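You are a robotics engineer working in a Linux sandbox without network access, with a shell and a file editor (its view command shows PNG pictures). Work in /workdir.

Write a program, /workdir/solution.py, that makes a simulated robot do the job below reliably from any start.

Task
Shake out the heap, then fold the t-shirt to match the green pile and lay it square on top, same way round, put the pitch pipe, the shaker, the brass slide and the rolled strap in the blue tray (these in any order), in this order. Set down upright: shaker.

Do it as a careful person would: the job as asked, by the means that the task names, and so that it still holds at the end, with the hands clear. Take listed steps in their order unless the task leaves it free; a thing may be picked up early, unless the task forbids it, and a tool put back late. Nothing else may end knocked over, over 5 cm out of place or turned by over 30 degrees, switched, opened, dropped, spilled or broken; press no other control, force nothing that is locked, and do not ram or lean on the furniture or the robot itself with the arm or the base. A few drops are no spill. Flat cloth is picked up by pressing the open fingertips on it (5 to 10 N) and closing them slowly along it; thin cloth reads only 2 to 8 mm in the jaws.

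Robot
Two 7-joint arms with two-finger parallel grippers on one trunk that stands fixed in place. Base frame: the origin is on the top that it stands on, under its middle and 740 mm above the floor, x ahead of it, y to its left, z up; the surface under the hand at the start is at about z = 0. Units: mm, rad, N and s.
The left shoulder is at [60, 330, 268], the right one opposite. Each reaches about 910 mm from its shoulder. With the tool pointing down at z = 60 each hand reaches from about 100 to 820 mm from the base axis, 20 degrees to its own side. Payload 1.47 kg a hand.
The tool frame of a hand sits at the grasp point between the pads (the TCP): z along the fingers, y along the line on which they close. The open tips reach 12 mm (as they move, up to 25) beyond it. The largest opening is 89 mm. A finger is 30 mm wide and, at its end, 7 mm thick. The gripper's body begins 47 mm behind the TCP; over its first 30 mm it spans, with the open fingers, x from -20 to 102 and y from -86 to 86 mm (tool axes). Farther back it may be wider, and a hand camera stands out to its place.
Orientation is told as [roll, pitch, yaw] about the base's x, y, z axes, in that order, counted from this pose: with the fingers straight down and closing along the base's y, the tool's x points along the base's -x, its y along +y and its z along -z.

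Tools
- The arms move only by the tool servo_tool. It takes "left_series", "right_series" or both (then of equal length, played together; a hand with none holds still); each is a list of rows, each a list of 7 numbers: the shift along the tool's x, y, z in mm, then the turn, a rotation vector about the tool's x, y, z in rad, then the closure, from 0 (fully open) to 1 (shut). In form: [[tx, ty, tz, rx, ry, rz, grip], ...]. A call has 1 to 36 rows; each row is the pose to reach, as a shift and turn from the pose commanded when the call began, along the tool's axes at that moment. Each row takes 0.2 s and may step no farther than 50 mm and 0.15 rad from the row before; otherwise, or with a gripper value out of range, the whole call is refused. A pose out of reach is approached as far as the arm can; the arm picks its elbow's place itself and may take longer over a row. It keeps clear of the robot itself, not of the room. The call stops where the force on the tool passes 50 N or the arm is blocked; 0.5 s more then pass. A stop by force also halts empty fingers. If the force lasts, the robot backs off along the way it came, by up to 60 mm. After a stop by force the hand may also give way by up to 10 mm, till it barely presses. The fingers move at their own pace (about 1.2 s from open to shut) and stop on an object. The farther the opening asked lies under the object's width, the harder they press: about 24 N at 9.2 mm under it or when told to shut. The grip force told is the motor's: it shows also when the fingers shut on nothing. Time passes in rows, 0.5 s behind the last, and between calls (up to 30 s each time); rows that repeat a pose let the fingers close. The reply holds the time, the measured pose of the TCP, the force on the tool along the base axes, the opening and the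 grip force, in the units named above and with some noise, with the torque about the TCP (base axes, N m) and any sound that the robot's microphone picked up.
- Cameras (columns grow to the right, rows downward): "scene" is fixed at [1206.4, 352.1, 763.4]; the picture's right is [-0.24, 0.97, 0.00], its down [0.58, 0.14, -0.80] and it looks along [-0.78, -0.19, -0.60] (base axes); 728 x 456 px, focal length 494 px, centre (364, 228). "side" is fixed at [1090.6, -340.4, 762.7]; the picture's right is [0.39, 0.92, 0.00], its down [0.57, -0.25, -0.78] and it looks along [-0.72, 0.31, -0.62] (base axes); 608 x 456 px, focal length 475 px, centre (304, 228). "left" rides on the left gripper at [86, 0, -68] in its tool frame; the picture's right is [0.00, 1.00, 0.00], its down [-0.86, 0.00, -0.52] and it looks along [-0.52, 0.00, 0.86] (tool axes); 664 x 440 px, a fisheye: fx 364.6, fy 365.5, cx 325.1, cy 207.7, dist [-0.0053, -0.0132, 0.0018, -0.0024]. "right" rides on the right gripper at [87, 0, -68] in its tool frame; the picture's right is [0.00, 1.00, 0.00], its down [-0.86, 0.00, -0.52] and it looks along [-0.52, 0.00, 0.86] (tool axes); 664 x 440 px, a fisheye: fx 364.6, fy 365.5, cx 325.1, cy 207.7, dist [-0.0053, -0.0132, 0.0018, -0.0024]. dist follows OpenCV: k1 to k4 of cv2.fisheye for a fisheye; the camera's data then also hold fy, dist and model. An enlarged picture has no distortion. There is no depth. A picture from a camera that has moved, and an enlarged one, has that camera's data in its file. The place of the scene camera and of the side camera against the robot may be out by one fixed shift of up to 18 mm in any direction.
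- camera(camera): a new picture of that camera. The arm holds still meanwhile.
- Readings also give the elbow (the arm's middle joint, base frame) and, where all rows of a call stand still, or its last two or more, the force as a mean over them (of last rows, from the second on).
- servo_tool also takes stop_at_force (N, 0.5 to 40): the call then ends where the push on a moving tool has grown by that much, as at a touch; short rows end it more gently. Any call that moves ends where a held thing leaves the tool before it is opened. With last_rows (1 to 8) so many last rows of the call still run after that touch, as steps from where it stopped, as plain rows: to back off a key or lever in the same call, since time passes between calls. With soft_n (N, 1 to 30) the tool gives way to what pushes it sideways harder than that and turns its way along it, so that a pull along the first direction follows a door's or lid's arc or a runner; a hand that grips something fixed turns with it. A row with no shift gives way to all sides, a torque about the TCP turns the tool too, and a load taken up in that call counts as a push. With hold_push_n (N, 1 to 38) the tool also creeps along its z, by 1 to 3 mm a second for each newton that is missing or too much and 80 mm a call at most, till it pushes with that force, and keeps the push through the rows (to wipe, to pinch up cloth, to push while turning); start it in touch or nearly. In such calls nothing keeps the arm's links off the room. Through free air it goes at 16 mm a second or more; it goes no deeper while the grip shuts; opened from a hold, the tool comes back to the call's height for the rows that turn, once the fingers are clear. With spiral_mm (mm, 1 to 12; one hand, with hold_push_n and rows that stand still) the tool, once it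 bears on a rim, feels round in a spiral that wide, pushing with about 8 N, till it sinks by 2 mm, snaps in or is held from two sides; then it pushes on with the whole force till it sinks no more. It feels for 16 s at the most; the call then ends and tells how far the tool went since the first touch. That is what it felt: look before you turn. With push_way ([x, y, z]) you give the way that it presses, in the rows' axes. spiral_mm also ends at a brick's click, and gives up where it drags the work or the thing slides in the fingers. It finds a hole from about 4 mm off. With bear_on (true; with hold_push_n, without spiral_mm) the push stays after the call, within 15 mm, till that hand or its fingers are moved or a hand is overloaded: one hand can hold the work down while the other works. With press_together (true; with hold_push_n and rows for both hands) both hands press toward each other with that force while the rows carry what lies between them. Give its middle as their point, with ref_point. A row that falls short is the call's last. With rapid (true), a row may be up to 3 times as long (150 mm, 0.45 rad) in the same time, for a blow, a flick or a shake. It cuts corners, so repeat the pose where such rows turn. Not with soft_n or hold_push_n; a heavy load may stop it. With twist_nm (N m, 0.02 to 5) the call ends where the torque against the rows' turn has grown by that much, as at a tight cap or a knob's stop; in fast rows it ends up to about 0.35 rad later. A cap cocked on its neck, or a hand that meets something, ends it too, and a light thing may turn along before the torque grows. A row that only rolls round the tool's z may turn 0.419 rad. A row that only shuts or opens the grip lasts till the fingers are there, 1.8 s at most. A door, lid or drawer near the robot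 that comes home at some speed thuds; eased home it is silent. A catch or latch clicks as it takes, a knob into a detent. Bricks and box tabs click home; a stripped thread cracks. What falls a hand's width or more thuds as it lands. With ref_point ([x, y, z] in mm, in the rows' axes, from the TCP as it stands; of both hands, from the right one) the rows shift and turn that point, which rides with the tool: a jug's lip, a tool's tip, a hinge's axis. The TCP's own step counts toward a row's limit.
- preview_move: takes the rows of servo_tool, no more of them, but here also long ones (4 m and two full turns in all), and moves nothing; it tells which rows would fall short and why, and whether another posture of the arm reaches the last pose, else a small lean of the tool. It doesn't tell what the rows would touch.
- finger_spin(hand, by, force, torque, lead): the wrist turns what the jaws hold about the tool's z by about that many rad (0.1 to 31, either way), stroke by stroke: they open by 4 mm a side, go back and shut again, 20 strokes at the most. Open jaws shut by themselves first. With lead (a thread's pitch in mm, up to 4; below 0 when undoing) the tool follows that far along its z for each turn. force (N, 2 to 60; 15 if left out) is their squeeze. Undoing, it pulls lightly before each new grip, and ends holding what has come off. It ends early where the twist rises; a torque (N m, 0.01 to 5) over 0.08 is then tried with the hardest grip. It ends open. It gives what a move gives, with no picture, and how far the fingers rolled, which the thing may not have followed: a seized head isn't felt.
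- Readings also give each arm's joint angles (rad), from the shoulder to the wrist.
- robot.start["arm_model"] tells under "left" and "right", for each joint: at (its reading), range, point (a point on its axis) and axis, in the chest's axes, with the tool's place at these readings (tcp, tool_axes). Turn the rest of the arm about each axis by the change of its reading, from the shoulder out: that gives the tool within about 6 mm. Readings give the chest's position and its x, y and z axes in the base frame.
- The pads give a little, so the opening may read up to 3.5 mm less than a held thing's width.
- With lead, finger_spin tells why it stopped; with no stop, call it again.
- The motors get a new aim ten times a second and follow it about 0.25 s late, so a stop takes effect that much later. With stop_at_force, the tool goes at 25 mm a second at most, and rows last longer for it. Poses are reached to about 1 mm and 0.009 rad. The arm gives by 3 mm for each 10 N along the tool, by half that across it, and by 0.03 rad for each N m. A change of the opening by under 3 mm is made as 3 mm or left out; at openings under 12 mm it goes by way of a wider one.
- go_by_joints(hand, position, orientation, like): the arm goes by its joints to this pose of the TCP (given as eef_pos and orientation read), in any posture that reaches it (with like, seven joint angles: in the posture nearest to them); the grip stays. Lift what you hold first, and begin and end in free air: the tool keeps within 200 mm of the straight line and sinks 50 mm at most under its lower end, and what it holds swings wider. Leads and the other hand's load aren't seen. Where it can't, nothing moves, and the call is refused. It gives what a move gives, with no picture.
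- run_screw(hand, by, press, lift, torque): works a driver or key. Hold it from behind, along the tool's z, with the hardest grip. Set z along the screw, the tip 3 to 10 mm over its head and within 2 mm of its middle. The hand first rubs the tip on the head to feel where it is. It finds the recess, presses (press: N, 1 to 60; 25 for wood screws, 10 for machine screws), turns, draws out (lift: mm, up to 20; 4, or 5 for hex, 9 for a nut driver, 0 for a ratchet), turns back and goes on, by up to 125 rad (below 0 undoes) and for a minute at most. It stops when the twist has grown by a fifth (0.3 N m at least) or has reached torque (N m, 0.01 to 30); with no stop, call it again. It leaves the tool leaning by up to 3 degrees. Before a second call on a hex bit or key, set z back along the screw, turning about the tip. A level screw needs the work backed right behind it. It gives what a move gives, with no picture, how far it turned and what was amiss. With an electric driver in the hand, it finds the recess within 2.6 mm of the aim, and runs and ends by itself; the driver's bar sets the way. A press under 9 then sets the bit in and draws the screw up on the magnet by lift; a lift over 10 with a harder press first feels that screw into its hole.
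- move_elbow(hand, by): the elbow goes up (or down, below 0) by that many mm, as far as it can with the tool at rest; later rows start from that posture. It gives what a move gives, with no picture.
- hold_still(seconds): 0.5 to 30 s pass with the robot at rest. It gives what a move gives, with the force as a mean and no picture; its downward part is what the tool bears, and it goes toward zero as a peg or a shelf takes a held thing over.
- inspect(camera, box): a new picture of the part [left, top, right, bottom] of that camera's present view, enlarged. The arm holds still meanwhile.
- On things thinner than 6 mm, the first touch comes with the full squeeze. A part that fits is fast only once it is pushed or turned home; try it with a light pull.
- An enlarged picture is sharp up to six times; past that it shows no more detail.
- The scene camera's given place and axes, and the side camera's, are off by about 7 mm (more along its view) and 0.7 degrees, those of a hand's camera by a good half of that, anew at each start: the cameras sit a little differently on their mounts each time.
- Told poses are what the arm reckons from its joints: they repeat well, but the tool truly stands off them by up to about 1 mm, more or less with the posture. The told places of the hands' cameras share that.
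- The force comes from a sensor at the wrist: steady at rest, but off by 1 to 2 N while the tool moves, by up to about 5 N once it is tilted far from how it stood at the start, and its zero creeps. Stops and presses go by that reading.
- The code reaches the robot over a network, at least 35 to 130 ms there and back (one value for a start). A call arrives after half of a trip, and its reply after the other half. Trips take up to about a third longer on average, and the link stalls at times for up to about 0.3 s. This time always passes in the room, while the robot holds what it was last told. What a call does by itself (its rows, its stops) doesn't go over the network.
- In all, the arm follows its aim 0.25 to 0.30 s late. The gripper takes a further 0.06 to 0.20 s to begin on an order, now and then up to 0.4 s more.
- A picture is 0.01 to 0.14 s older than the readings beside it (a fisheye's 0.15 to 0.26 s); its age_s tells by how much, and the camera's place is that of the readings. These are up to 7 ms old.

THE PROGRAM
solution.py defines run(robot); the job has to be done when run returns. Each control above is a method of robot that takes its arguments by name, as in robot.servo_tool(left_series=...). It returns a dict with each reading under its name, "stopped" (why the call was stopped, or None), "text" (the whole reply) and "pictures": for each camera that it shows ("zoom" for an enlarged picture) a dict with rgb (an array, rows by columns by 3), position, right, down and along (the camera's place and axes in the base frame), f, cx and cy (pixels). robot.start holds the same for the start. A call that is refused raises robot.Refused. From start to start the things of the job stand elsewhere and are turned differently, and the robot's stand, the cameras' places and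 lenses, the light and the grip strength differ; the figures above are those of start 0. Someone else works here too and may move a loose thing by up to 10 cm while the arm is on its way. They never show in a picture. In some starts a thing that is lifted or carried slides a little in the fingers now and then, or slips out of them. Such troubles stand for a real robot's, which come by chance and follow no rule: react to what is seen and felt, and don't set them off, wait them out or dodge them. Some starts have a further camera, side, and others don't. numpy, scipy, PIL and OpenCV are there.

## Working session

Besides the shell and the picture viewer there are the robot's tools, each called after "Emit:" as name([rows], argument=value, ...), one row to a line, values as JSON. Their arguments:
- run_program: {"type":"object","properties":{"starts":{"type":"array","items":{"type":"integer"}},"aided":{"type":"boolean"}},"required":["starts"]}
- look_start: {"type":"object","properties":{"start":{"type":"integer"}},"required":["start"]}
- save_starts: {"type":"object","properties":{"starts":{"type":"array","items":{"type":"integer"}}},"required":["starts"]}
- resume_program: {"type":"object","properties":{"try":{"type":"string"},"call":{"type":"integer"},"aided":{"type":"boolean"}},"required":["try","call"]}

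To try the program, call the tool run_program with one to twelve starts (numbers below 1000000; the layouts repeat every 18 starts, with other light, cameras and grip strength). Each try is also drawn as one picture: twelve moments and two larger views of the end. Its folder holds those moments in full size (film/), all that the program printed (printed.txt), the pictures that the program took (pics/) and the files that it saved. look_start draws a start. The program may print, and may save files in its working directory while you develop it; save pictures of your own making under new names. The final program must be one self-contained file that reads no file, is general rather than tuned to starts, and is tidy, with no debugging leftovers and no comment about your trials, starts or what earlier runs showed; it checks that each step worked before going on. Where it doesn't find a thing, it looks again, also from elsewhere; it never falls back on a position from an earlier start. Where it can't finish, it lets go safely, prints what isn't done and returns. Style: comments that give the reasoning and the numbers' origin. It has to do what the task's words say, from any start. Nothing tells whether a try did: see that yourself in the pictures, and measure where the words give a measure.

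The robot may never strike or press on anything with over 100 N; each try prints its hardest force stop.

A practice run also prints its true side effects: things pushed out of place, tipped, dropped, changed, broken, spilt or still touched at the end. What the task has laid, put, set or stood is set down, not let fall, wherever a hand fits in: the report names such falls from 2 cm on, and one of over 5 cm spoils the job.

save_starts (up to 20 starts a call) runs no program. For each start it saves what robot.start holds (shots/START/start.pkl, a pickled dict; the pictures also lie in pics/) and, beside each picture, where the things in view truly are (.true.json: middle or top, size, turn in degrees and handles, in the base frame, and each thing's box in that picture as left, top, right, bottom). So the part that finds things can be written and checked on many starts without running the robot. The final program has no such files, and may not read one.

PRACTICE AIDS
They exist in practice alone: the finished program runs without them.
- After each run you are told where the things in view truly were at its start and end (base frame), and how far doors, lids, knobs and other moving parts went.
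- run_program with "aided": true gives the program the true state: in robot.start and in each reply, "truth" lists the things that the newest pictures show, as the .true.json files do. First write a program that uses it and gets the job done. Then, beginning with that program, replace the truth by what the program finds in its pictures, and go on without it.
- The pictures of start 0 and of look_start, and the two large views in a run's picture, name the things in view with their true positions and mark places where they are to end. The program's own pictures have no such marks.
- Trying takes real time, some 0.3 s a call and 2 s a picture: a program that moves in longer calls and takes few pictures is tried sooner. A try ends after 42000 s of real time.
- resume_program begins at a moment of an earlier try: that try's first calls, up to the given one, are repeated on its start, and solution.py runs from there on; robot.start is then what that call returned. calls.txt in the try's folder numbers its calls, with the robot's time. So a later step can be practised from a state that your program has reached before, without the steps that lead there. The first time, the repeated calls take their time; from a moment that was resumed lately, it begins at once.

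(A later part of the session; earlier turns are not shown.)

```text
  TRUTH scene [[566.0, 204.0, 8.0], [488.0, -47.0, 4.0], [289.0, 23.0, 23.0], [277.0, 299.0, 11.0]] [278.0, 94.0, 24.0] 57.0 0.61 [[490.0, -49.0, 13.0], [571.0, 214.0, 12.0], [285.0, 318.0, 15.0], [234.0, 10.0, 12.0]]
  t=33.8 dt=2.5 wall=57 n=4  l:[227.0, 235.4, 129.0] e=3 F[-5.1, 1.6, 0.5] w=43.7 r:[234.6, 36.9, 128.2] e=6 F[6.1, -1.8, -0.9] w=44.1
  t=36.0 dt=2.2 wall=8 n=4 {'rapid': True} r:[352.7, -250.8, 349.8] e=3 F[0.4, -0.1, 0.3] w=44.1 l:[229.4, 235.7, 350.0] e=1 F[-0.1, 0.1, -0.5] w=43.7
  TRUTH scene [[566.0, 204.0, 8.0], [488.0, -47.0, 3.0], [304.0, 9.0, 19.0], [277.0, 302.0, 8.0]] [280.0, 92.0, 23.0] 57.0 0.62 [[491.0, -50.0, 12.0], [571.0, 214.0, 12.0], [283.0, 321.0, 4.0], [222.0, 15.0, 18.0]]
  t=38.2 dt=2.2 wall=5 n=8 {'rapid': True} l:[421.4, 177.1, 599.6] e=2 F[0.5, -0.5, 0.1] w=88.5
  TRUTH left [[566.0, 204.0, 8.0], [488.0, -47.0, 3.0], [304.0, 9.0, 19.0], [277.0, 302.0, 8.0]] [280.0, 92.0, 23.0] 57.0 0.62 [[491.0, -50.0, 12.0], [571.0, 214.0, 12.0], [283.0, 321.0, 4.0], [222.0, 15.0, 18.0]]
done 23:52:27

start 15: the program ran to its end; ended at 39 s after 24 calls; force stops 0; side effects: none; picture: runs/005_start15/film.png
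truly, at the start (base frame, mm): green t-shirt middle [584.0, -168.0, 34.0], its own corners (two of the hem, then the upper outer ends) [[515.0, -161.0, 2.0], [571.0, -167.0, 1.0], [603.0, -264.0, 1.0], [532.0, -81.0, 5.0]], the middle of its top edge [674.0, -181.0, 2.0], 21% lying open; pitch pipe middle [171.0, 564.0, 9.0], turned -89.0 degrees; lesson box top [397.0, 525.0, 4.0], turned -91.0 degrees; shaker middle [190.0, 487.0, 26.0], turned -88.0 degrees; brass slide middle [272.0, 556.0, 25.0], turned -64.0 degrees; rolled strap middle [253.0, 487.0, 20.0], turned -75.0 degrees; folded green t-shirt middle [305.0, -212.0, 39.0], turned -92.0 degrees; folded green t-shirt middle [303.0, -211.0, 18.0], turned -95.0 degrees; shirt board middle [302.0, -209.0, 4.0], turned -94.0 degrees
truly, at the end (base frame, mm): green t-shirt middle [393.0, 153.0, 10.0], its own corners (two of the hem, then the upper outer ends) [[531.0, 279.0, 2.0], [487.0, -7.0, 1.0], [355.0, -68.0, 18.0], [341.0, 375.0, 7.0]], the middle of its top edge [379.0, 163.0, 16.0], 54% lying open; pitch pipe middle [171.0, 564.0, 9.0], turned -89.0 degrees; lesson box top [397.0, 525.0, 4.0], turned -91.0 degrees; shaker middle [190.0, 487.0, 26.0], turned -88.0 degrees; brass slide middle [272.0, 556.0, 25.0], turned -64.0 degrees; rolled strap middle [253.0, 487.0, 20.0], turned -75.0 degrees; folded green t-shirt middle [305.0, -212.0, 39.0], turned -92.0 degrees; folded green t-shirt middle [303.0, -211.0, 18.0], turned -95.0 degrees; shirt board middle [302.0, -209.0, 4.0], turned -94.0 degrees
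hanged by as much as was asked; the commanded pose now lies on the row's line, as far along as the tool got
  TRUTH scene [[432.0, 290.0, 157.0], [417.0, 7.0, 194.0], [452.0, -48.0, 480.0], [433.0, 422.0, 428.0]] [468.0, 205.0, 444.0] 496.0 0.18 [[447.0, -69.0, 478.0], [435.0, 434.0, 420.0], [427.0, 435.0, 421.0], [439.0, -68.0, 475.0]]
  TRUTH side [[431.0, 287.0, 156.0], [417.0, 7.0, 194.0], [452.0, -48.0, 480.0], [433.0, 422.0, 428.0]] [468.0, 205.0, 445.0] 496.0 0.18 [[447.0, -69.0, 478.0], [435.0, 434.0, 420.0], [427.0, 436.0, 421.0], [439.0, -68.0, 475.0]]
  t=26.4 dt=1.7 wall=33 n=5 {'rapid': True} l:[430.2, 393.6, 500.6] e=1 F[-0.1, -0.3, -0.1] w=2.3 r:[430.1, -55.3, 500.9] e=1 F[-0.2, 1.9, 0.1] w=2.0
  TRUTH scene [[436.0, 297.0, 145.0], [416.0, 8.0, 187.0], [453.0, -45.0, 479.0], [435.0, 421.0, 427.0]] [468.0, 205.0, 441.0] 494.0 0.18 [[447.0, -67.0, 477.0], [437.0, 429.0, 418.0], [423.0, 433.0, 422.0], [440.0, -66.0, 475.0]]
  TRUTH side [[428.0, 301.0, 145.0], [425.0, 4.0, 187.0], [453.0, -45.0, 479.0], [432.0, 420.0, 427.0]] [465.0, 205.0, 439.0] 494.0 0.17 [[440.0, -65.0, 474.0], [447.0, -67.0, 477.0], [433.0, 428.0, 429.0], [420.0, 432.0, 422.0]]
  t=31.4 dt=5.0 wall=106 n=20  l:[333.8, 383.7, 93.6] e=121 F[-0.2, -0.6, 0.0] w=2.3 r:[328.5, -66.6, 90.3] e=115 F[-0.3, 1.3, 0.1] w=2.0 left hand out of reach, approached as far as the arm can: row 17 (row 17: the arm would meet the robot's body; short by 5.0 mm and 0.0 rad)
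  TRUTH scene [[531.0, 279.0, 3.0], [483.0, -5.0, 2.0], [348.0, -56.0, 68.0], [340.0, 397.0, 16.0]] [367.0, 194.0, 35.0] 84.0 0.5 [[491.0, -6.0, 7.0], [541.0, 276.0, 8.0], [333.0, 408.0, 30.0], [335.0, -77.0, 62.0]]
  t=34.0 dt=2.6 wall=30 n=2  l:[333.5, 384.2, 130.2] e=1 F[-0.1, 0.8, 0.2] w=44.5 r:[328.8, -66.8, 129.9] e=0 F[0.1, -0.2, 0.2] w=44.5
  t=36.1 dt=2.1 wall=6 n=3 {'rapid': True} r:[350.6, -248.8, 350.6] e=1 F[-0.4, 0.0, 0.4] w=44.5 l:[333.3, 382.8, 350.1] e=1 F[0.0, 0.8, 0.1] w=44.5
  TRUTH scene [[531.0, 279.0, 2.0], [487.0, -7.0, 1.0], [355.0, -68.0, 18.0], [341.0, 375.0, 7.0]] [379.0, 163.0, 16.0] 46.0 0.54 [[496.0, -7.0, 6.0], [541.0, 276.0, 8.0], [324.0, 375.0, 17.0], [321.0, -63.0, 16.0]]
  t=39.3 dt=3.2 wall=10 n=8 {'rapid': True} l:[421.0, 178.0, 599.1] e=1 F[-0.1, 2.1, 0.5] w=88.5
  TRUTH left [[531.0, 279.0, 2.0], [487.0, -7.0, 1.0], [355.0, -68.0, 18.0], [341.0, 375.0, 7.0]] [379.0, 163.0, 16.0] 46.0 0.54 [[496.0, -7.0, 6.0], [541.0, 276.0, 8.0], [324.0, 375.0, 17.0], [321.0, -63.0, 16.0]]
done 23:51:15

start 33: the program ran to its end; ended at 37 s after 24 calls; force stops 0; side effects: none; picture: runs/005_start33/film.png
truly, at the start (base frame, mm): green t-shirt middle [584.0, -168.0, 34.0], its own corners (two of the hem, then the upper outer ends) [[515.0, -161.0, 2.0], [571.0, -167.0, 1.0], [603.0, -264.0, 1.0], [532.0, -81.0, 5.0]], the middle of its top edge [674.0, -181.0, 2.0], 21% lying open; pitch pipe middle [171.0, 564.0, 9.0], turned -89.0 degrees; lesson box top [397.0, 525.0, 4.0], turned -91.0 degrees; shaker middle [190.0, 487.0, 26.0], turned -88.0 degrees; brass slide middle [272.0, 556.0, 25.0], turned -64.0 degrees; rolled strap middle [253.0, 487.0, 20.0], turned -75.0 degrees; folded green t-shirt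 middle [305.0, -212.0, 39.0], turned -92.0 degrees; folded green t-shirt middle [303.0, -211.0, 18.0], turned -95.0 degrees; shirt board middle [302.0, -209.0, 4.0], turned -94.0 degrees
truly, at the end (base frame, mm): green t-shirt middle [370.0, 121.0, 8.0], its own corners (two of the hem, then the upper outer ends) [[498.0, 211.0, 2.0], [506.0, -31.0, 2.0], [319.0, -94.0, 11.0], [318.0, 353.0, 8.0]], the middle of its top edge [366.0, 155.0, 6.0], 63% lying open; pitch pipe middle [171.0, 564.0, 9.0], turned -89.0 degrees; lesson box top [397.0, 525.0, 4.0], turned -91.0 degrees; shaker middle [190.0, 487.0, 26.0], turned -88.0 degrees; brass slide middle [272.0, 556.0, 25.0], turned -64.0 degrees; rolled strap middle [253.0, 487.0, 20.0], turned -75.0 degrees; folded green t-shirt middle [305.0, -212.0, 39.0], turned -92.0 degrees; folded green t-shirt middle [303.0, -211.0, 18.0], turned -95.0 degrees; shirt board middle [302.0, -209.0, 4.0], turned -94.0 degrees
as asked; the commanded pose now lies on the row's line, as far along as the tool got
  TRUTH scene [[418.0, 253.0, 161.0], [424.0, -27.0, 211.0], [457.0, -63.0, 452.0], [452.0, 401.0, 432.0]] [470.0, 192.0, 419.0] 492.0 0.17 [[448.0, -68.0, 468.0], [457.0, -72.0, 456.0], [454.0, 413.0, 426.0], [439.0, 410.0, 423.0]]
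  TRUTH side [[417.0, 253.0, 161.0], [424.0, -27.0, 211.0], [457.0, -63.0, 452.0], [450.0, 401.0, 432.0]] [470.0, 192.0, 419.0] 492.0 0.16 [[448.0, -68.0, 468.0], [457.0, -72.0, 456.0], [452.0, 413.0, 425.0], [438.0, 410.0, 423.0]]
  t=25.2 dt=2.4 wall=54 n=5 {'rapid': True} l:[429.5, 368.9, 499.9] e=0 F[0.0, -1.8, -0.6] w=2.4 r:[429.8, -28.8, 499.8] e=2 F[-0.5, 1.3, -0.3] w=3.7
  TRUTH scene [[418.0, 257.0, 156.0], [426.0, -31.0, 209.0], [455.0, -62.0, 449.0], [451.0, 402.0, 433.0]] [465.0, 194.0, 410.0] 491.0 0.16 [[439.0, -58.0, 466.0], [455.0, -71.0, 453.0], [454.0, 413.0, 428.0], [440.0, 409.0, 423.0]]
  TRUTH side [[417.0, 257.0, 155.0], [425.0, -31.0, 209.0], [455.0, -62.0, 449.0], [452.0, 402.0, 433.0]] [466.0, 194.0, 410.0] 491.0 0.16 [[439.0, -58.0, 466.0], [455.0, -71.0, 454.0], [455.0, 413.0, 428.0], [441.0, 409.0, 423.0]]
  t=30.5 dt=5.3 wall=138 n=20  l:[326.7, 356.9, 88.4] e=112 F[-0.3, -2.0, -0.5] w=2.4 r:[298.2, -47.8, 70.1] e=78 F[-0.1, 2.0, 0.1] w=3.7 left hand out of reach, approached as far as the arm can: row 18 (row 18: the arm would meet the robot's body; short by 35.0 mm and 0.052 rad)
  TRUTH scene [[499.0, 213.0, 2.0], [500.0, -29.0, 2.0], [326.0, -81.0, 27.0], [358.0, 381.0, 23.0]] [364.0, 175.0, 7.0] 71.0 0.55 [[517.0, -33.0, 10.0], [525.0, 254.0, 23.0], [331.0, 380.0, 62.0], [310.0, -88.0, 38.0]]
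  t=32.7 dt=2.2 wall=24 n=3  l:[326.7, 357.3, 129.8] e=0 F[0.2, 0.1, -0.1] w=44.9 r:[298.3, -48.4, 129.9] e=1 F[-0.2, -0.2, 0.0] w=44.9
  t=34.6 dt=1.9 wall=4 n=3 {'rapid': True} r:[350.1, -250.4, 349.7] e=1 F[-0.3, -0.2, -0.1] w=44.9 l:[326.4, 356.5, 350.5] e=1 F[0.1, 0.0, -0.1] w=44.9
  TRUTH scene [[498.0, 211.0, 2.0], [506.0, -31.0, 2.0], [319.0, -94.0, 11.0], [318.0, 353.0, 8.0]] [366.0, 155.0, 6.0] 37.0 0.63 [[523.0, -34.0, 10.0], [511.0, 255.0, 26.0], [283.0, 341.0, 11.0], [278.0, -84.0, 9.0]]
  t=36.9 dt=2.3 wall=5 n=8 {'rapid': True} l:[419.7, 176.8, 599.8] e=2 F[0.1, -0.7, 0.2] w=88.7
  TRUTH left [[498.0, 211.0, 2.0], [506.0, -31.0, 2.0], [319.0, -94.0, 11.0], [318.0, 353.0, 8.0]] [366.0, 155.0, 6.0] 37.0 0.63 [[523.0, -34.0, 10.0], [511.0, 255.0, 26.0], [283.0, 341.0, 11.0], [278.0, -84.0, 9.0]]
done 23:52:39

start 0: the program ran to its end; ended at 27 s after 18 calls; force stops 0; side effects: none; picture: runs/005_start0/film.png
truly, at the start (base frame, mm): green t-shirt middle [620.0, -365.0, 34.0], its own corners (two of the hem, then the upper outer ends) [[551.0, -367.0, 2.0], [607.0, -366.0, 1.0], [652.0, -457.0, 1.0], [558.0, -285.0, 5.0]], the middle of its top edge [712.0, -367.0, 2.0], 21% lying open; pitch pipe middle [236.0, 471.0, 9.0], turned -90.0 degrees; lesson box top [454.0, 429.0, 4.0], turned -92.0 degrees; shaker middle [219.0, 401.0, 26.0], turned -100.0 degrees; brass slide middle [298.0, 468.0, 25.0], turned -85.0 degrees; rolled strap middle [320.0, 366.0, 20.0], turned -90.0 degrees; folded green t-shirt middle [318.0, -247.0, 39.0], turned -71.0 degrees; folded green t-shirt middle [316.0, -242.0, 18.0], turned -74.0 degrees; shirt board middle [314.0, -245.0, 4.0], turned -73.0 degrees
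truly, at the end (base frame, mm): green t-shirt middle [317.0, 40.0, 14.0], its own corners (two of the hem, then the upper outer ends) [[537.0, 61.0, 5.0], [486.0, 38.0, 2.0], [305.0, -75.0, 7.0], [363.0, 74.0, 21.0]], the middle of its top edge [200.0, 27.0, 36.0], 34% lying open; pitch pipe middle [236.0, 471.0, 9.0], turned -90.0 degrees; lesson box top [454.0, 429.0, 4.0], turned -92.0 degrees; shaker middle [219.0, 401.0, 26.0], turned -100.0 degrees; brass slide middle [298.0, 468.0, 25.0], turned -85.0 degrees; rolled strap middle [320.0, 366.0, 20.0], turned -90.0 degrees
0, 1.0], [651.0, -458.0, 1.0], [558.0, -285.0, 5.0]] [716.0, -370.0, 1.0] 113.0 0.21 [[644.0, -474.0, 8.0], [731.0, -389.0, 2.0], [541.0, -265.0, 5.0], [512.0, -348.0, 3.0]]
  t=11.0 dt=6.8 wall=442 n=2  r:[709.4, -365.7, 29.3] e=4 F[-0.2, -0.3, 4.1] w=6.8
  TRUTH right [[551.0, -367.0, 2.0], [608.0, -366.0, 1.0], [651.0, -458.0, 1.0], [558.0, -285.0, 5.0]] [710.0, -366.0, 1.0] 112.0 0.2 [[615.0, -474.0, 10.0], [735.0, -372.0, 1.0], [576.0, -265.0, 5.0], [513.0, -336.0, 2.0]]
  t=14.8 dt=3.8 wall=169 n=16  r:[479.3, -67.3, 559.7] e=1 F[-0.5, 1.0, -1.5] w=6.5
  TRUTH scene [[438.0, -27.0, 139.0], [410.0, -59.0, 165.0], [510.0, -76.0, 364.0], [487.0, -14.0, 328.0]] [495.0, -61.0, 536.0] 557.0 0.11 [[428.0, -123.0, 374.0], [518.0, -67.0, 541.0], [402.0, 41.0, 179.0], [374.0, 27.0, 186.0]]
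  TRUTH side [[438.0, -33.0, 139.0], [412.0, -65.0, 165.0], [509.0, -80.0, 364.0], [490.0, -21.0, 327.0]] [495.0, -61.0, 536.0] 557.0 0.11 [[429.0, -125.0, 374.0], [518.0, -67.0, 541.0], [408.0, 39.0, 178.0], [379.0, 27.0, 185.0]]
  t=16.7 dt=1.9 wall=59 n=5 {'rapid': True} r:[479.5, -67.6, 560.1] e=1 F[-0.9, 1.4, -1.4] w=6.5
  TRUTH scene [[458.0, -36.0, 130.0], [429.0, -56.0, 157.0], [507.0, -85.0, 360.0], [479.0, -16.0, 322.0]] [495.0, -61.0, 537.0] 557.0 0.09 [[421.0, -119.0, 369.0], [518.0, -67.0, 541.0], [450.0, 20.0, 154.0], [397.0, 3.0, 173.0]]
  TRUTH side [[456.0, -37.0, 130.0], [428.0, -57.0, 157.0], [506.0, -87.0, 360.0], [480.0, -17.0, 322.0]] [495.0, -61.0, 537.0] 557.0 0.09 [[426.0, -122.0, 380.0], [518.0, -68.0, 542.0], [451.0, 19.0, 154.0], [398.0, 5.0, 173.0]]
  t=21.7 dt=5.0 wall=156 n=21  r:[200.1, 33.0, 38.0] e=3 F[2.2, -0.1, 6.3] w=6.1
  TRUTH scene [[539.0, 61.0, 5.0], [488.0, 38.0, 2.0], [307.0, -68.0, 15.0], [363.0, 73.0, 22.0]] [205.0, 31.0, 11.0] 37.0 0.32 [[249.0, -53.0, 8.0], [543.0, 51.0, 3.0], [511.0, 117.0, 17.0], [164.0, 55.0, 13.0]]
  t=24.8 dt=3.1 wall=90 n=4  r:[199.8, 31.4, 130.2] e=1 F[0.0, -0.2, -0.2] w=43.9
  t=26.6 dt=1.8 wall=16 n=6 {'rapid': True} r:[419.6, -27.9, 599.8] e=0 F[-0.7, 0.8, -0.5] w=88.6
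  TRUTH right [[537.0, 61.0, 5.0], [486.0, 38.0, 2.0], [305.0, -75.0, 7.0], [363.0, 74.0, 21.0]] [200.0, 27.0, 36.0] 55.0 0.34 [[223.0, -56.0, 13.0], [542.0, 51.0, 2.0], [510.0, 117.0, 17.0], [163.0, 57.0, 18.0]]
  TRUTH scene [[537.0, 61.0, 5.0], [486.0, 38.0, 2.0], [305.0, -75.0, 7.0], [363.0, 74.0, 21.0]] [200.0, 27.0, 36.0] 55.0 0.34 [[223.0, -56.0, 13.0], [542.0, 51.0, 2.0], [510.0, 117.0, 17.0], [163.0, 57.0, 18.0]]
done 23:51:01

start 5: the program ran to its end; ended at 26 s after 18 calls; force stops 0; side effects: none; picture: runs/005_start5/film.png
truly, at the start (base frame, mm): green t-shirt middle [636.0, -382.0, 34.0], its own corners (two of the hem, then the upper outer ends) [[567.0, -385.0, 2.0], [623.0, -383.0, 1.0], [668.0, -474.0, 1.0], [573.0, -303.0, 5.0]], the middle of its top edge [728.0, -383.0, 2.0], 21% lying open; pitch pipe middle [238.0, 414.0, 9.0], turned -92.0 degrees; lesson box top [452.0, 422.0, 4.0], turned -87.0 degrees; shaker middle [238.0, 312.0, 26.0], turned -81.0 degrees; brass slide middle [300.0, 413.0, 25.0], turned -90.0 degrees; rolled strap middle [317.0, 319.0, 20.0], turned -87.0 degrees; blue tray middle [452.0, 422.0, 18.0], turned -87.0 degrees; napkin middle [632.0, 412.0, 18.0], its own corners [[656.0, 521.0, 1.0], [612.0, 439.0, 2.0], [596.0, 280.0, 1.0], [684.0, 389.0, 1.0]], 26% lying open
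truly, at the end (base frame, mm): green t-shirt middle [458.0, -69.0, 26.0], its own corners (two of the hem, then the upper outer ends) [[403.0, 38.0, 2.0], [427.0, -32.0, 2.0], [529.0, -166.0, 15.0], [578.0, -13.0, 10.0]], the middle of its top edge [509.0, -99.0, 33.0], 22% lying open; pitch pipe middle [238.0, 414.0, 9.0], turned -92.0 degrees; lesson box top [452.0, 422.0, 4.0], turned -87.0 degrees; shaker middle [238.0, 312.0, 26.0], turned -81.0 degrees; brass slide middle [300.0, 413.0, 25.0], turned -90.0 degrees; rolled strap middle [317.0, 319.0, 20.0], turned -87.0 degrees; blue tray middle [452.0, 422.0, 18.0], turned -87.0 degrees; napkin middle [632.0, 412.0, 18.0], its own corners [[656.0, 521.0, 1.0], [612.0, 439.0, 2.0], [596.0, 280.0, 1.0], [684.0, 389.0, 1.0]], 26% lying open
.0, 10.0], [750.0, -404.0, 2.0], [556.0, -282.0, 5.0], [528.0, -365.0, 3.0]]
  t=10.6 dt=6.6 wall=401 n=2  r:[726.3, -380.8, 30.0] e=5 F[0.3, -0.7, 5.5] w=5.2
  TRUTH right [[567.0, -385.0, 2.0], [623.0, -383.0, 1.0], [668.0, -474.0, 1.0], [573.0, -302.0, 5.0]] [732.0, -382.0, 1.0] 113.0 0.21 [[632.0, -491.0, 10.0], [750.0, -396.0, 3.0], [556.0, -282.0, 5.0], [528.0, -365.0, 2.0]]
  t=14.6 dt=4.0 wall=137 n=16  r:[479.2, -79.3, 560.3] e=1 F[-0.1, 0.2, -0.9] w=4.0
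  TRUTH scene [[382.0, 1.0, 136.0], [429.0, -38.0, 164.0], [502.0, -126.0, 359.0], [500.0, -39.0, 257.0]] [517.0, -72.0, 489.0] 550.0 0.12 [[442.0, -114.0, 172.0], [541.0, -97.0, 453.0], [499.0, 20.0, 279.0], [374.0, -1.0, 143.0]]
  TRUTH side [[394.0, -13.0, 132.0], [436.0, -50.0, 162.0], [502.0, -130.0, 360.0], [502.0, -51.0, 256.0]] [517.0, -73.0, 489.0] 550.0 0.11 [[446.0, -126.0, 174.0], [542.0, -99.0, 455.0], [511.0, 8.0, 276.0], [385.0, -14.0, 138.0]]
  t=16.9 dt=2.3 wall=55 n=5 {'rapid': True} r:[479.3, -79.8, 559.8] e=1 F[-0.4, 0.0, 0.2] w=0.0 stopped in row 5 (right hand): the held thing left the tool; the commanded pose is now the measured one
  TRUTH scene [[403.0, 38.0, 2.0], [427.0, -32.0, 2.0], [529.0, -166.0, 15.0], [578.0, -13.0, 10.0]] [509.0, -99.0, 33.0] 84.0 0.22 [[520.0, -179.0, 10.0], [595.0, -16.0, 8.0], [404.0, 48.0, 2.0], [392.0, -123.0, 42.0]]
  TRUTH side [[403.0, 38.0, 2.0], [427.0, -32.0, 2.0], [529.0, -166.0, 15.0], [578.0, -13.0, 10.0]] [509.0, -99.0, 33.0] 84.0 0.22 [[520.0, -179.0, 10.0], [595.0, -16.0, 8.0], [404.0, 48.0, 2.0], [391.0, -123.0, 42.0]]
  t=21.8 dt=4.9 wall=28 n=21  r:[200.0, 19.6, 35.1] e=0 F[-0.2, 0.0, -0.1] w=0.0
  TRUTH scene [[403.0, 38.0, 2.0], [427.0, -32.0, 2.0], [529.0, -166.0, 15.0], [578.0, -13.0, 10.0]] [509.0, -99.0, 33.0] 84.0 0.22 [[520.0, -179.0, 10.0], [595.0, -16.0, 8.0], [404.0, 48.0, 2.0], [391.0, -123.0, 42.0]]
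  t=24.0 dt=2.2 wall=8 n=4  r:[199.7, 19.9, 130.3] e=0 F[-0.2, 0.3, 0.1] w=44.0
  t=26.0 dt=2.0 wall=7 n=6 {'rapid': True} r:[420.4, -40.3, 599.3] e=1 F[0.2, 0.1, 0.0] w=88.8
  TRUTH right [[403.0, 38.0, 2.0], [427.0, -32.0, 2.0], [529.0, -166.0, 15.0], [578.0, -13.0, 10.0]] [509.0, -99.0, 33.0] 84.0 0.22 [[520.0, -179.0, 10.0], [595.0, -16.0, 8.0], [404.0, 48.0, 2.0], [391.0, -123.0, 42.0]]
  TRUTH scene [[403.0, 38.0, 2.0], [427.0, -32.0, 2.0], [529.0, -166.0, 15.0], [578.0, -13.0, 10.0]] [509.0, -99.0, 33.0] 84.0 0.22 [[520.0, -179.0, 10.0], [595.0, -16.0, 8.0], [404.0, 48.0, 2.0], [391.0, -123.0, 42.0]]
done 23:47:06

start 6: the program ran to its end; ended at 24 s after 18 calls; force stops 0; side effects: none; picture: runs/005_start6/film.png
truly, at the start (base frame, mm): green t-shirt middle [625.0, -397.0, 34.0], its own corners (two of the hem, then the upper outer ends) [[556.0, -387.0, 2.0], [612.0, -396.0, 1.0], [640.0, -494.0, 1.0], [577.0, -308.0, 5.0]], the middle of its top edge [715.0, -415.0, 2.0], 21% lying open; pitch pipe middle [227.0, 416.0, 9.0], turned -84.0 degrees; lesson box top [455.0, 425.0, 4.0], turned -92.0 degrees; shaker middle [223.0, 335.0, 26.0], turned -95.0 degrees; brass slide middle [316.0, 393.0, 25.0], turned -101.0 degrees; rolled strap middle [313.0, 331.0, 20.0], turned -83.0 degrees; blue tray middle [455.0, 425.0, 18.0], turned -92.0 degrees; napkin middle [632.0, 412.0, 18.0], its own corners [[656.0, 521.0, 1.0], [612.0, 439.0, 2.0], [596.0, 280.0, 1.0], [684.0, 389.0, 1.0]], 26% lying open; folded green t-shirt middle [315.0, -309.0, 39.0], turned -78.0 degrees; folded green t-shirt middle [315.0, -300.0, 18.0], turned -80.0 degrees
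truly, at the end (base frame, mm): green t-shirt middle [449.0, 9.0, 16.0], its own corners (two of the hem, then the upper outer ends) [[463.0, 50.0, 1.0], [509.0, -72.0, 1.0], [634.0, 47.0, 19.0], [213.0, 33.0, 6.0]], the middle of its top edge [443.0, 20.0, 36.0], 37% lying open; pitch pipe middle [227.0, 416.0, 9.0], turned -84.0 degrees; lesson box top [455.0, 425.0, 4.0], turned -92.0 degrees; shaker middle [223.0, 335.0, 26.0], turned -95.0 degrees; brass slide middle [316.0, 393.0, 25.0], turned -101.0 degrees; rolled strap middle [313.0, 331.0, 20.0], turned -83.0 degrees; blue tray middle [455.0, 425.0, 18.0], turned -92.0 degrees; napkin middle [632.0, 412.0, 18.0], its own corners [[656.0, 521.0, 1.0], [612.0, 439.0, 2.0], [596.0, 280.0, 1.0], [684.0, 389.0, 1.0]], 26% lying open
2.0, -396.0, 1.0], [640.0, -494.0, 1.0], [579.0, -308.0, 0.0]] [715.0, -415.0, 2.0] 120.0 0.21 [[600.0, -504.0, 9.0], [723.0, -435.0, 2.0], [565.0, -284.0, 6.0], [521.0, -362.0, 13.0]]
  t=7.4 dt=2.4 wall=160 n=2  r:[571.0, -292.3, 27.8] e=2 F[-0.4, -0.5, 3.3] w=2.4
  TRUTH right [[556.0, -387.0, 2.0], [612.0, -396.0, 1.0], [640.0, -493.0, 1.0], [580.0, -303.0, 0.0]] [715.0, -415.0, 2.0] 119.0 0.21 [[600.0, -503.0, 9.0], [723.0, -435.0, 2.0], [609.0, -291.0, 7.0], [521.0, -351.0, 13.0]]
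  t=11.7 dt=4.3 wall=172 n=14  r:[480.3, -86.2, 559.7] e=0 F[0.0, 0.0, -0.4] w=2.4
  TRUTH scene [[489.0, -59.0, 204.0], [493.0, -162.0, 51.0], [519.0, -72.0, 77.0], [498.0, -72.0, 527.0]] [577.0, -89.0, 302.0] 550.0 0.14 [[483.0, -171.0, 64.0], [600.0, -130.0, 128.0], [542.0, -36.0, 119.0], [415.0, -55.0, 186.0]]
  TRUTH side [[487.0, -57.0, 204.0], [495.0, -161.0, 51.0], [516.0, -69.0, 77.0], [497.0, -72.0, 527.0]] [575.0, -86.0, 302.0] 550.0 0.13 [[486.0, -170.0, 64.0], [601.0, -122.0, 128.0], [539.0, -33.0, 119.0], [411.0, -59.0, 186.0]]
  t=13.6 dt=1.9 wall=54 n=5 {'rapid': True} r:[480.2, -86.4, 558.2] e=2 F[0.6, 0.4, -1.7] w=2.4
  TRUTH scene [[491.0, -56.0, 199.0], [498.0, -116.0, 38.0], [510.0, -62.0, 80.0], [495.0, -72.0, 527.0]] [581.0, -61.0, 301.0] 549.0 0.11 [[455.0, -132.0, 96.0], [604.0, -104.0, 113.0], [582.0, -51.0, 259.0], [402.0, -70.0, 176.0]]
  TRUTH side [[483.0, -65.0, 202.0], [502.0, -134.0, 40.0], [520.0, -59.0, 80.0], [494.0, -73.0, 528.0]] [568.0, -74.0, 299.0] 551.0 0.12 [[413.0, -94.0, 186.0], [607.0, -106.0, 116.0], [559.0, -35.0, 199.0], [403.0, -64.0, 183.0]]
  t=18.6 dt=5.0 wall=149 n=21  r:[199.7, 13.5, 34.9] e=1 F[0.4, 0.1, 0.2] w=2.4
  TRUTH scene [[463.0, 50.0, 1.0], [509.0, -72.0, 1.0], [634.0, 47.0, 19.0], [213.0, 23.0, 3.0]] [442.0, 20.0, 36.0] 48.0 0.37 [[190.0, 15.0, 9.0], [612.0, -82.0, 27.0], [616.0, 92.0, 9.0], [190.0, 15.0, 9.0]]
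  t=20.7 dt=2.1 wall=38 n=4  r:[199.8, 13.7, 130.2] e=0 F[0.1, 0.1, 0.4] w=44.0
  t=23.3 dt=2.6 wall=8 n=6 {'rapid': True} r:[419.9, -45.1, 600.0] e=1 F[0.1, -0.3, -0.2] w=88.8
  TRUTH right [[463.0, 50.0, 1.0], [509.0, -72.0, 1.0], [634.0, 47.0, 19.0], [213.0, 33.0, 6.0]] [443.0, 20.0, 36.0] 48.0 0.37 [[201.0, 7.0, 4.0], [613.0, -83.0, 25.0], [616.0, 92.0, 9.0], [198.0, 30.0, 4.0]]
  TRUTH scene [[463.0, 50.0, 1.0], [509.0, -72.0, 1.0], [634.0, 47.0, 19.0], [213.0, 33.0, 6.0]] [443.0, 20.0, 36.0] 48.0 0.37 [[201.0, 7.0, 4.0], [613.0, -83.0, 25.0], [616.0, 92.0, 9.0], [198.0, 30.0, 4.0]]
done 23:45:12

start 13: the program ran to its end; ended at 26 s after 18 calls; force stops 0; side effects: none; picture: runs/005_start13/film.png
truly, at the start (base frame, mm): green t-shirt middle [640.0, -394.0, 34.0], its own corners (two of the hem, then the upper outer ends) [[571.0, -390.0, 2.0], [627.0, -394.0, 1.0], [662.0, -490.0, 1.0], [586.0, -309.0, 5.0]], the middle of its top edge [731.0, -405.0, 2.0], 21% lying open; pitch pipe middle [220.0, 406.0, 9.0], turned -90.0 degrees; lesson box top [443.0, 391.0, 4.0], turned -92.0 degrees; shaker middle [246.0, 330.0, 26.0], turned -80.0 degrees; brass slide middle [306.0, 423.0, 25.0], turned -100.0 degrees; rolled strap middle [318.0, 341.0, 20.0], turned -86.0 degrees; blue tray middle [443.0, 391.0, 18.0], turned -92.0 degrees; napkin middle [632.0, 412.0, 18.0], its own corners [[656.0, 521.0, 1.0], [612.0, 439.0, 2.0], [596.0, 280.0, 1.0], [684.0, 389.0, 1.0]], 26% lying open
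truly, at the end (base frame, mm): green t-shirt middle [453.0, 14.0, 16.0], its own corners (two of the hem, then the upper outer ends) [[512.0, -2.0, 2.0], [516.0, -41.0, 15.0], [202.0, -32.0, 16.0], [611.0, -23.0, 5.0]], the middle of its top edge [439.0, -51.0, 3.0], 34% lying open; pitch pipe middle [220.0, 406.0, 9.0], turned -90.0 degrees; lesson box top [443.0, 391.0, 4.0], turned -92.0 degrees; shaker middle [246.0, 330.0, 26.0], turned -80.0 degrees; brass slide middle [306.0, 423.0, 25.0], turned -100.0 degrees; rolled strap middle [318.0, 341.0, 20.0], turned -86.0 degrees; blue tray middle [443.0, 391.0, 18.0], turned -92.0 degrees; napkin middle [632.0, 412.0, 18.0], its own corners [[656.0, 521.0, 1.0], [612.0, 439.0, 2.0], [596.0, 280.0, 1.0], [684.0, 389.0, 1.0]], 26% lying open
0, -489.0, 1.0], [586.0, -309.0, 5.0]] [731.0, -405.0, 2.0] 110.0 0.21 [[630.0, -502.0, 10.0], [741.0, -425.0, 2.0], [570.0, -287.0, 5.0], [532.0, -369.0, 14.0]]
  t=10.4 dt=6.6 wall=338 n=2  r:[667.5, -486.7, 29.0] e=4 F[0.1, 0.9, 4.3] w=2.9
  TRUTH right [[569.0, -391.0, 2.0], [626.0, -396.0, 1.0], [662.0, -493.0, 1.0], [586.0, -309.0, 5.0]] [732.0, -406.0, 2.0] 108.0 0.22 [[633.0, -509.0, 2.0], [742.0, -425.0, 2.0], [570.0, -287.0, 5.0], [532.0, -370.0, 14.0]]
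  t=14.5 dt=4.1 wall=131 n=17  r:[480.3, -101.4, 560.3] e=0 F[-0.2, -0.1, -0.2] w=2.3
  TRUTH scene [[437.0, -94.0, 92.0], [552.0, -79.0, 246.0], [490.0, -105.0, 524.0], [528.0, -39.0, 99.0]] [516.0, -116.0, 304.0] 557.0 0.1 [[547.0, -119.0, 260.0], [576.0, -47.0, 154.0], [454.0, 2.0, 153.0], [436.0, -111.0, 114.0]]
  TRUTH side [[441.0, -91.0, 91.0], [550.0, -80.0, 246.0], [489.0, -105.0, 524.0], [522.0, -40.0, 99.0]] [515.0, -116.0, 305.0] 557.0 0.1 [[545.0, -120.0, 259.0], [557.0, -27.0, 128.0], [457.0, 7.0, 155.0], [435.0, -107.0, 114.0]]
  t=16.4 dt=1.9 wall=44 n=5 {'rapid': True} r:[480.2, -101.5, 559.4] e=1 F[0.1, 0.1, -0.7] w=2.3
  TRUTH scene [[441.0, -62.0, 39.0], [513.0, -125.0, 204.0], [493.0, -109.0, 518.0], [504.0, -83.0, 57.0]] [496.0, -133.0, 281.0] 542.0 0.08 [[479.0, -138.0, 319.0], [534.0, -130.0, 198.0], [526.0, -11.0, 103.0], [435.0, -65.0, 48.0]]
  TRUTH side [[449.0, -55.0, 41.0], [513.0, -118.0, 206.0], [493.0, -109.0, 518.0], [505.0, -70.0, 60.0]] [498.0, -127.0, 282.0] 543.0 0.08 [[471.0, -125.0, 195.0], [531.0, -133.0, 225.0], [545.0, -11.0, 110.0], [443.0, -56.0, 49.0]]
  t=21.4 dt=5.0 wall=122 n=21  r:[200.2, -2.0, 35.1] e=1 F[0.3, 0.0, 0.6] w=2.3
  TRUTH scene [[512.0, -2.0, 2.0], [516.0, -41.0, 15.0], [192.0, -20.0, 16.0], [611.0, -23.0, 5.0]] [439.0, -52.0, 4.0] 51.0 0.34 [[187.0, -20.0, 10.0], [611.0, -34.0, 2.0], [604.0, 83.0, 35.0], [201.0, 10.0, 4.0]]
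  t=23.5 dt=2.1 wall=40 n=4  r:[199.3, -1.5, 130.1] e=1 F[-0.1, 0.0, -0.2] w=44.7
  t=25.6 dt=2.1 wall=7 n=6 {'rapid': True} r:[419.4, -61.7, 599.4] e=1 F[0.3, 0.1, -0.1] w=88.7
  TRUTH right [[512.0, -2.0, 2.0], [516.0, -41.0, 15.0], [202.0, -32.0, 16.0], [611.0, -23.0, 5.0]] [439.0, -51.0, 3.0] 50.0 0.34 [[197.0, -32.0, 10.0], [611.0, -34.0, 2.0], [605.0, 84.0, 35.0], [204.0, 11.0, 5.0]]
  TRUTH scene [[512.0, -2.0, 2.0], [516.0, -41.0, 15.0], [202.0, -32.0, 16.0], [611.0, -23.0, 5.0]] [439.0, -51.0, 3.0] 50.0 0.34 [[197.0, -32.0, 10.0], [611.0, -34.0, 2.0], [605.0, 84.0, 35.0], [204.0, 11.0, 5.0]]
done 23:48:08

start 14: the program ran to its end; ended at 22 s after 12 calls; force stops 0; side effects: none; picture: runs/005_start14/film.png
truly, at the start (base frame, mm): green t-shirt middle [630.0, -383.0, 34.0], its own corners (two of the hem, then the upper outer ends) [[562.0, -393.0, 2.0], [617.0, -385.0, 1.0], [672.0, -471.0, 1.0], [559.0, -311.0, 5.0]], the middle of its top edge [721.0, -375.0, 2.0], 21% lying open; pitch pipe middle [231.0, 393.0, 9.0], turned -96.0 degrees; lesson box top [447.0, 392.0, 4.0], turned -97.0 degrees; shaker middle [230.0, 313.0, 26.0], turned -93.0 degrees; brass slide middle [317.0, 404.0, 25.0], turned -95.0 degrees; rolled strap middle [300.0, 344.0, 20.0], turned -89.0 degrees; blue tray middle [447.0, 392.0, 18.0], turned -97.0 degrees; napkin middle [632.0, 412.0, 18.0], its own corners [[656.0, 521.0, 1.0], [612.0, 439.0, 2.0], [596.0, 280.0, 1.0], [684.0, 389.0, 1.0]], 26% lying open
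truly, at the end (base frame, mm): green t-shirt middle [537.0, -65.0, 16.0], its own corners (two of the hem, then the upper outer ends) [[487.0, -207.0, 1.0], [527.0, -176.0, 2.0], [622.0, -182.0, 1.0], [441.0, 89.0, 5.0]], the middle of its top edge [623.0, -17.0, 17.0], 38% lying open; pitch pipe middle [231.0, 393.0, 9.0], turned -96.0 degrees; lesson box top [447.0, 392.0, 4.0], turned -97.0 degrees; shaker middle [230.0, 313.0, 26.0], turned -93.0 degrees; brass slide middle [317.0, 404.0, 25.0], turned -95.0 degrees; rolled strap middle [300.0, 344.0, 20.0], turned -89.0 degrees; blue tray middle [447.0, 392.0, 18.0], turned -97.0 degrees; napkin middle [632.0, 412.0, 18.0], its own corners [[656.0, 521.0, 1.0], [612.0, 439.0, 2.0], [596.0, 280.0, 1.0], [684.0, 389.0, 1.0]], 26% lying open
14 ('slide', 'L1', 30) 23:34:14
  t=3.5 dt=3.5 wall=11 n=10 {'rapid': True} r:[622.5, -295.2, 150.6] e=1 F[-0.1, -0.1, -0.2] w=30.5
  t=4.9 dt=1.4 wall=30 n=4  r:[622.6, -295.0, 28.8] e=3 F[-0.7, 0.2, 4.9] w=30.5
  TRUTH right [[562.0, -393.0, 2.0], [617.0, -385.0, 1.0], [672.0, -471.0, 1.0], [559.0, -311.0, 5.0]] [722.0, -375.0, 2.0] 110.0 0.21 [[637.0, -491.0, 10.0], [735.0, -391.0, 2.0], [540.0, -292.0, 5.0], [520.0, -378.0, 13.0]]
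  t=11.7 dt=6.8 wall=374 n=2  r:[622.7, -295.5, 27.7] e=2 F[0.2, 0.1, 3.9] w=2.9
  TRUTH right [[562.0, -393.0, 2.0], [617.0, -385.0, 1.0], [672.0, -469.0, 1.0], [561.0, -304.0, 5.0]] [722.0, -374.0, 2.0] 109.0 0.21 [[637.0, -490.0, 10.0], [735.0, -391.0, 2.0], [543.0, -284.0, 5.0], [520.0, -370.0, 13.0]]
  t=16.9 dt=5.2 wall=200 n=18  r:[480.4, 103.7, 39.7] e=1 F[0.5, 0.3, 0.2] w=2.4
  TRUTH scene [[487.0, -206.0, 1.0], [527.0, -176.0, 2.0], [622.0, -182.0, 1.0], [446.0, 95.0, 6.0]] [601.0, -30.0, 22.0] 67.0 0.36 [[481.0, -222.0, 14.0], [631.0, -191.0, 6.0], [481.0, 124.0, 11.0], [423.0, 102.0, 8.0]]
  t=19.0 dt=2.1 wall=53 n=3  r:[479.9, 104.1, 130.3] e=1 F[0.1, 0.0, -0.2] w=43.9
  t=21.3 dt=2.3 wall=9 n=7 {'rapid': True} r:[420.2, -56.2, 600.7] e=1 F[-0.3, 0.5, 0.1] w=88.8
  TRUTH right [[487.0, -207.0, 1.0], [527.0, -176.0, 2.0], [622.0, -182.0, 1.0], [441.0, 89.0, 5.0]] [623.0, -17.0, 17.0] 67.0 0.38 [[481.0, -223.0, 14.0], [631.0, -191.0, 6.0], [507.0, 105.0, 13.0], [417.0, 94.0, 8.0]]
  TRUTH scene [[487.0, -207.0, 1.0], [527.0, -176.0, 2.0], [622.0, -182.0, 1.0], [441.0, 89.0, 5.0]] [623.0, -17.0, 17.0] 67.0 0.38 [[481.0, -223.0, 14.0], [631.0, -191.0, 6.0], [507.0, 105.0, 13.0], [417.0, 94.0, 8.0]]
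done 23:46:06

start 12: the program ran to its end; ended at 21 s after 12 calls; force stops 0; side effects: none; picture: runs/005_start12/film.png
truly, at the start (base frame, mm): green t-shirt middle [631.0, -441.0, 34.0], its own corners (two of the hem, then the upper outer ends) [[561.0, -439.0, 2.0], [617.0, -441.0, 1.0], [655.0, -536.0, 1.0], [574.0, -357.0, 5.0]], the middle of its top edge [722.0, -450.0, 2.0], 21% lying open; pitch pipe middle [237.0, 366.0, 9.0], turned -86.0 degrees; lesson box top [448.0, 352.0, 4.0], turned -89.0 degrees; shaker middle [231.0, 289.0, 26.0], turned -111.0 degrees; brass slide middle [298.0, 380.0, 25.0], turned -57.0 degrees; rolled strap middle [306.0, 287.0, 20.0], turned -67.0 degrees; blue tray middle [448.0, 352.0, 18.0], turned -89.0 degrees; napkin middle [632.0, 362.0, 18.0], its own corners [[656.0, 471.0, 1.0], [612.0, 389.0, 2.0], [596.0, 230.0, 1.0], [684.0, 339.0, 1.0]], 26% lying open
truly, at the end (base frame, mm): green t-shirt middle [564.0, -151.0, 17.0], its own corners (two of the hem, then the upper outer ends) [[481.0, -263.0, 1.0], [539.0, -254.0, 1.0], [626.0, -289.0, 1.0], [487.0, 51.0, 1.0]], the middle of its top edge [664.0, -120.0, 2.0], 42% lying open; pitch pipe middle [237.0, 366.0, 9.0], turned -86.0 degrees; lesson box top [448.0, 352.0, 4.0], turned -89.0 degrees; shaker middle [231.0, 289.0, 26.0], turned -111.0 degrees; brass slide middle [298.0, 380.0, 25.0], turned -57.0 degrees; rolled strap middle [306.0, 287.0, 20.0], turned -67.0 degrees; blue tray middle [448.0, 352.0, 18.0], turned -89.0 degrees; napkin middle [632.0, 362.0, 18.0], its own corners [[656.0, 471.0, 1.0], [612.0, 389.0, 2.0], [596.0, 230.0, 1.0], [684.0, 339.0, 1.0]], 26% lying open
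12 ('slide', 'L2', 20) 23:34:14
  t=3.7 dt=3.7 wall=11 n=11 {'rapid': True} r:[566.6, -341.3, 150.9] e=2 F[0.2, 0.0, 0.0] w=19.5
  t=5.1 dt=1.4 wall=22 n=4  r:[567.2, -341.9, 29.0] e=4 F[-1.1, 0.0, 5.6] w=19.5
  TRUTH right [[561.0, -439.0, 2.0], [617.0, -441.0, 1.0], [655.0, -536.0, 1.0], [575.0, -358.0, 0.0]] [721.0, -450.0, 2.0] 120.0 0.21 [[617.0, -550.0, 9.0], [731.0, -469.0, 2.0], [559.0, -336.0, 5.0], [524.0, -417.0, 13.0]]
  t=11.5 dt=6.4 wall=325 n=2  r:[567.4, -342.4, 28.2] e=3 F[0.1, -0.6, 3.8] w=2.6
  TRUTH right [[561.0, -439.0, 2.0], [617.0, -441.0, 1.0], [655.0, -536.0, 1.0], [576.0, -350.0, 0.0]] [721.0, -450.0, 2.0] 119.0 0.21 [[617.0, -550.0, 9.0], [731.0, -469.0, 2.0], [603.0, -338.0, 7.0], [522.0, -409.0, 13.0]]
  t=16.6 dt=5.1 wall=194 n=18  r:[479.7, 56.0, 40.2] e=1 F[-0.1, -0.2, 0.0] w=2.6
  TRUTH scene [[481.0, -263.0, 1.0], [539.0, -254.0, 1.0], [626.0, -289.0, 1.0], [489.0, 50.0, 1.0]] [664.0, -120.0, 2.0] 74.0 0.4 [[471.0, -281.0, 20.0], [632.0, -300.0, 6.0], [655.0, -65.0, 4.0], [480.0, 67.0, 15.0]]
  t=18.4 dt=1.8 wall=49 n=3  r:[479.9, 55.8, 130.1] e=0 F[-0.2, -0.4, -0.1] w=43.9
  t=20.6 dt=2.2 wall=7 n=7 {'rapid': True} r:[419.9, -104.7, 600.0] e=0 F[-0.1, 0.1, 0.4] w=88.8
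  TRUTH right [[481.0, -263.0, 1.0], [539.0, -254.0, 1.0], [626.0, -289.0, 1.0], [487.0, 51.0, 1.0]] [664.0, -120.0, 2.0] 74.0 0.42 [[471.0, -281.0, 20.0], [647.0, -283.0, 2.0], [564.0, 11.0, 6.0], [469.0, 56.0, 17.0]]
  TRUTH scene [[481.0, -263.0, 1.0], [539.0, -254.0, 1.0], [626.0, -289.0, 1.0], [487.0, 51.0, 1.0]] [664.0, -120.0, 2.0] 74.0 0.42 [[471.0, -281.0, 20.0], [647.0, -283.0, 2.0], [564.0, 11.0, 6.0], [469.0, 56.0, 17.0]]
done 23:44:39

start 11: the program ran to its end; ended at 17 s after 12 calls; force stops 0; side effects: none; picture: runs/005_start11/film.png
truly, at the start (base frame, mm): green t-shirt middle [634.0, -483.0, 34.0], its own corners (two of the hem, then the upper outer ends) [[565.0, -480.0, 2.0], [620.0, -483.0, 1.0], [656.0, -579.0, 1.0], [579.0, -398.0, 5.0]], the middle of its top edge [725.0, -494.0, 2.0], 21% lying open; pitch pipe middle [235.0, 297.0, 9.0], turned -84.0 degrees; lesson box top [450.0, 324.0, 4.0], turned -94.0 degrees; shaker middle [236.0, 231.0, 26.0], turned -95.0 degrees; brass slide middle [330.0, 327.0, 25.0], turned -102.0 degrees; rolled strap middle [302.0, 221.0, 20.0], turned -75.0 degrees; blue tray middle [450.0, 324.0, 18.0], turned -94.0 degrees
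truly, at the end (base frame, mm): green t-shirt middle [522.0, -134.0, 18.0], its own corners (two of the hem, then the upper outer ends) [[531.0, -300.0, 2.0], [563.0, -255.0, 3.0], [541.0, -159.0, 3.0], [429.0, -165.0, 5.0]], the middle of its top edge [481.0, 18.0, 2.0], 34% lying open; pitch pipe middle [235.0, 297.0, 9.0], turned -84.0 degrees; lesson box top [450.0, 324.0, 4.0], turned -94.0 degrees; shaker middle [236.0, 231.0, 26.0], turned -95.0 degrees; brass slide middle [330.0, 327.0, 25.0], turned -102.0 degrees; rolled strap middle [302.0, 221.0, 20.0], turned -75.0 degrees; blue tray middle [450.0, 324.0, 18.0], turned -94.0 degrees
11 ('slide', 'N', 45) 23:35:20
  t=3.0 dt=3.0 wall=11 n=11 {'rapid': True} r:[723.1, -493.3, 154.5] e=5 F[0.5, 0.2, 1.8] w=44.8
  t=4.4 dt=1.4 wall=34 n=4  r:[722.1, -491.5, 27.5] e=2 F[-0.7, 0.7, 3.0] w=44.8
  TRUTH right [[565.0, -480.0, 2.0], [621.0, -484.0, 1.0], [656.0, -579.0, 1.0], [579.0, -398.0, 5.0]] [729.0, -497.0, 2.0] 114.0 0.21 [[619.0, -592.0, 10.0], [742.0, -518.0, 2.0], [564.0, -376.0, 5.0], [528.0, -457.0, 3.0]]
  t=7.0 dt=2.6 wall=162 n=2  r:[722.5, -492.4, 28.7] e=3 F[0.0, -0.3, 4.1] w=6.4
  TRUTH right [[565.0, -480.0, 2.0], [621.0, -484.0, 1.0], [656.0, -579.0, 1.0], [579.0, -398.0, 5.0]] [723.0, -492.0, 1.0] 112.0 0.2 [[646.0, -595.0, 7.0], [749.0, -500.0, 1.0], [563.0, -376.0, 5.0], [528.0, -457.0, 2.0]]
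  t=12.3 dt=5.3 wall=276 n=23  r:[480.2, 20.6, 40.1] e=0 F[-0.2, 0.1, -0.1] w=5.2
  TRUTH scene [[531.0, -300.0, 2.0], [563.0, -255.0, 3.0], [541.0, -159.0, 3.0], [429.0, -165.0, 5.0]] [480.0, 19.0, 11.0] 59.0 0.33 [[544.0, -307.0, 10.0], [674.0, -233.0, 9.0], [483.0, 48.0, 11.0], [412.0, -98.0, 5.0]]
  t=14.4 dt=2.1 wall=43 n=3  r:[480.4, 20.2, 130.5] e=1 F[0.0, -0.3, 0.1] w=44.0
  t=16.5 dt=2.1 wall=7 n=7 {'rapid': True} r:[419.8, -139.8, 600.6] e=1 F[0.1, 0.3, -0.3] w=88.8
  TRUTH right [[531.0, -300.0, 2.0], [563.0, -255.0, 3.0], [541.0, -159.0, 3.0], [429.0, -165.0, 5.0]] [481.0, 18.0, 2.0] 58.0 0.34 [[544.0, -307.0, 10.0], [674.0, -233.0, 9.0], [492.0, 46.0, 2.0], [414.0, -88.0, 10.0]]
  TRUTH scene [[531.0, -300.0, 2.0], [563.0, -255.0, 3.0], [541.0, -159.0, 3.0], [429.0, -165.0, 5.0]] [481.0, 18.0, 2.0] 58.0 0.34 [[544.0, -307.0, 10.0], [674.0, -233.0, 9.0], [492.0, 46.0, 2.0], [414.0, -88.0, 10.0]]
done 23:44:43
```

```bash
cd /workdir; for d in runs/005*; do head -1 $d/printed.txt; tail -1 $d/printed.txt; done
```

```text
0 ('one', 'N', 45) 23:34:17
done 23:51:01
11 ('slide', 'N', 45) 23:35:20
done 23:44:43
12 ('slide', 'L2', 20) 23:34:14
done 23:44:39
13 ('one', 'R2', 30) 23:35:21
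done 23:48:08
14 ('slide', 'L1', 30) 23:34:14
done 23:46:06
15 ('two', 'L1', 'R2', 20) 23:35:21
done 23:51:15
25 ('two', 'L2', 'R2', 30) 23:35:28
done 23:52:07
33 ('two', 'L1', 'R1', 45) 23:34:16
done 23:52:39
5 ('one', 'N', 30) 23:35:18
done 23:47:06
51 ('two', 'L0', 'R0', 30) 23:35:28
done 23:52:27
6 ('one', 'L2', 30) 23:34:16
done 23:45:12
7 ('two', 'L1', 'R1', 30) 23:34:17
done 23:52:52
```

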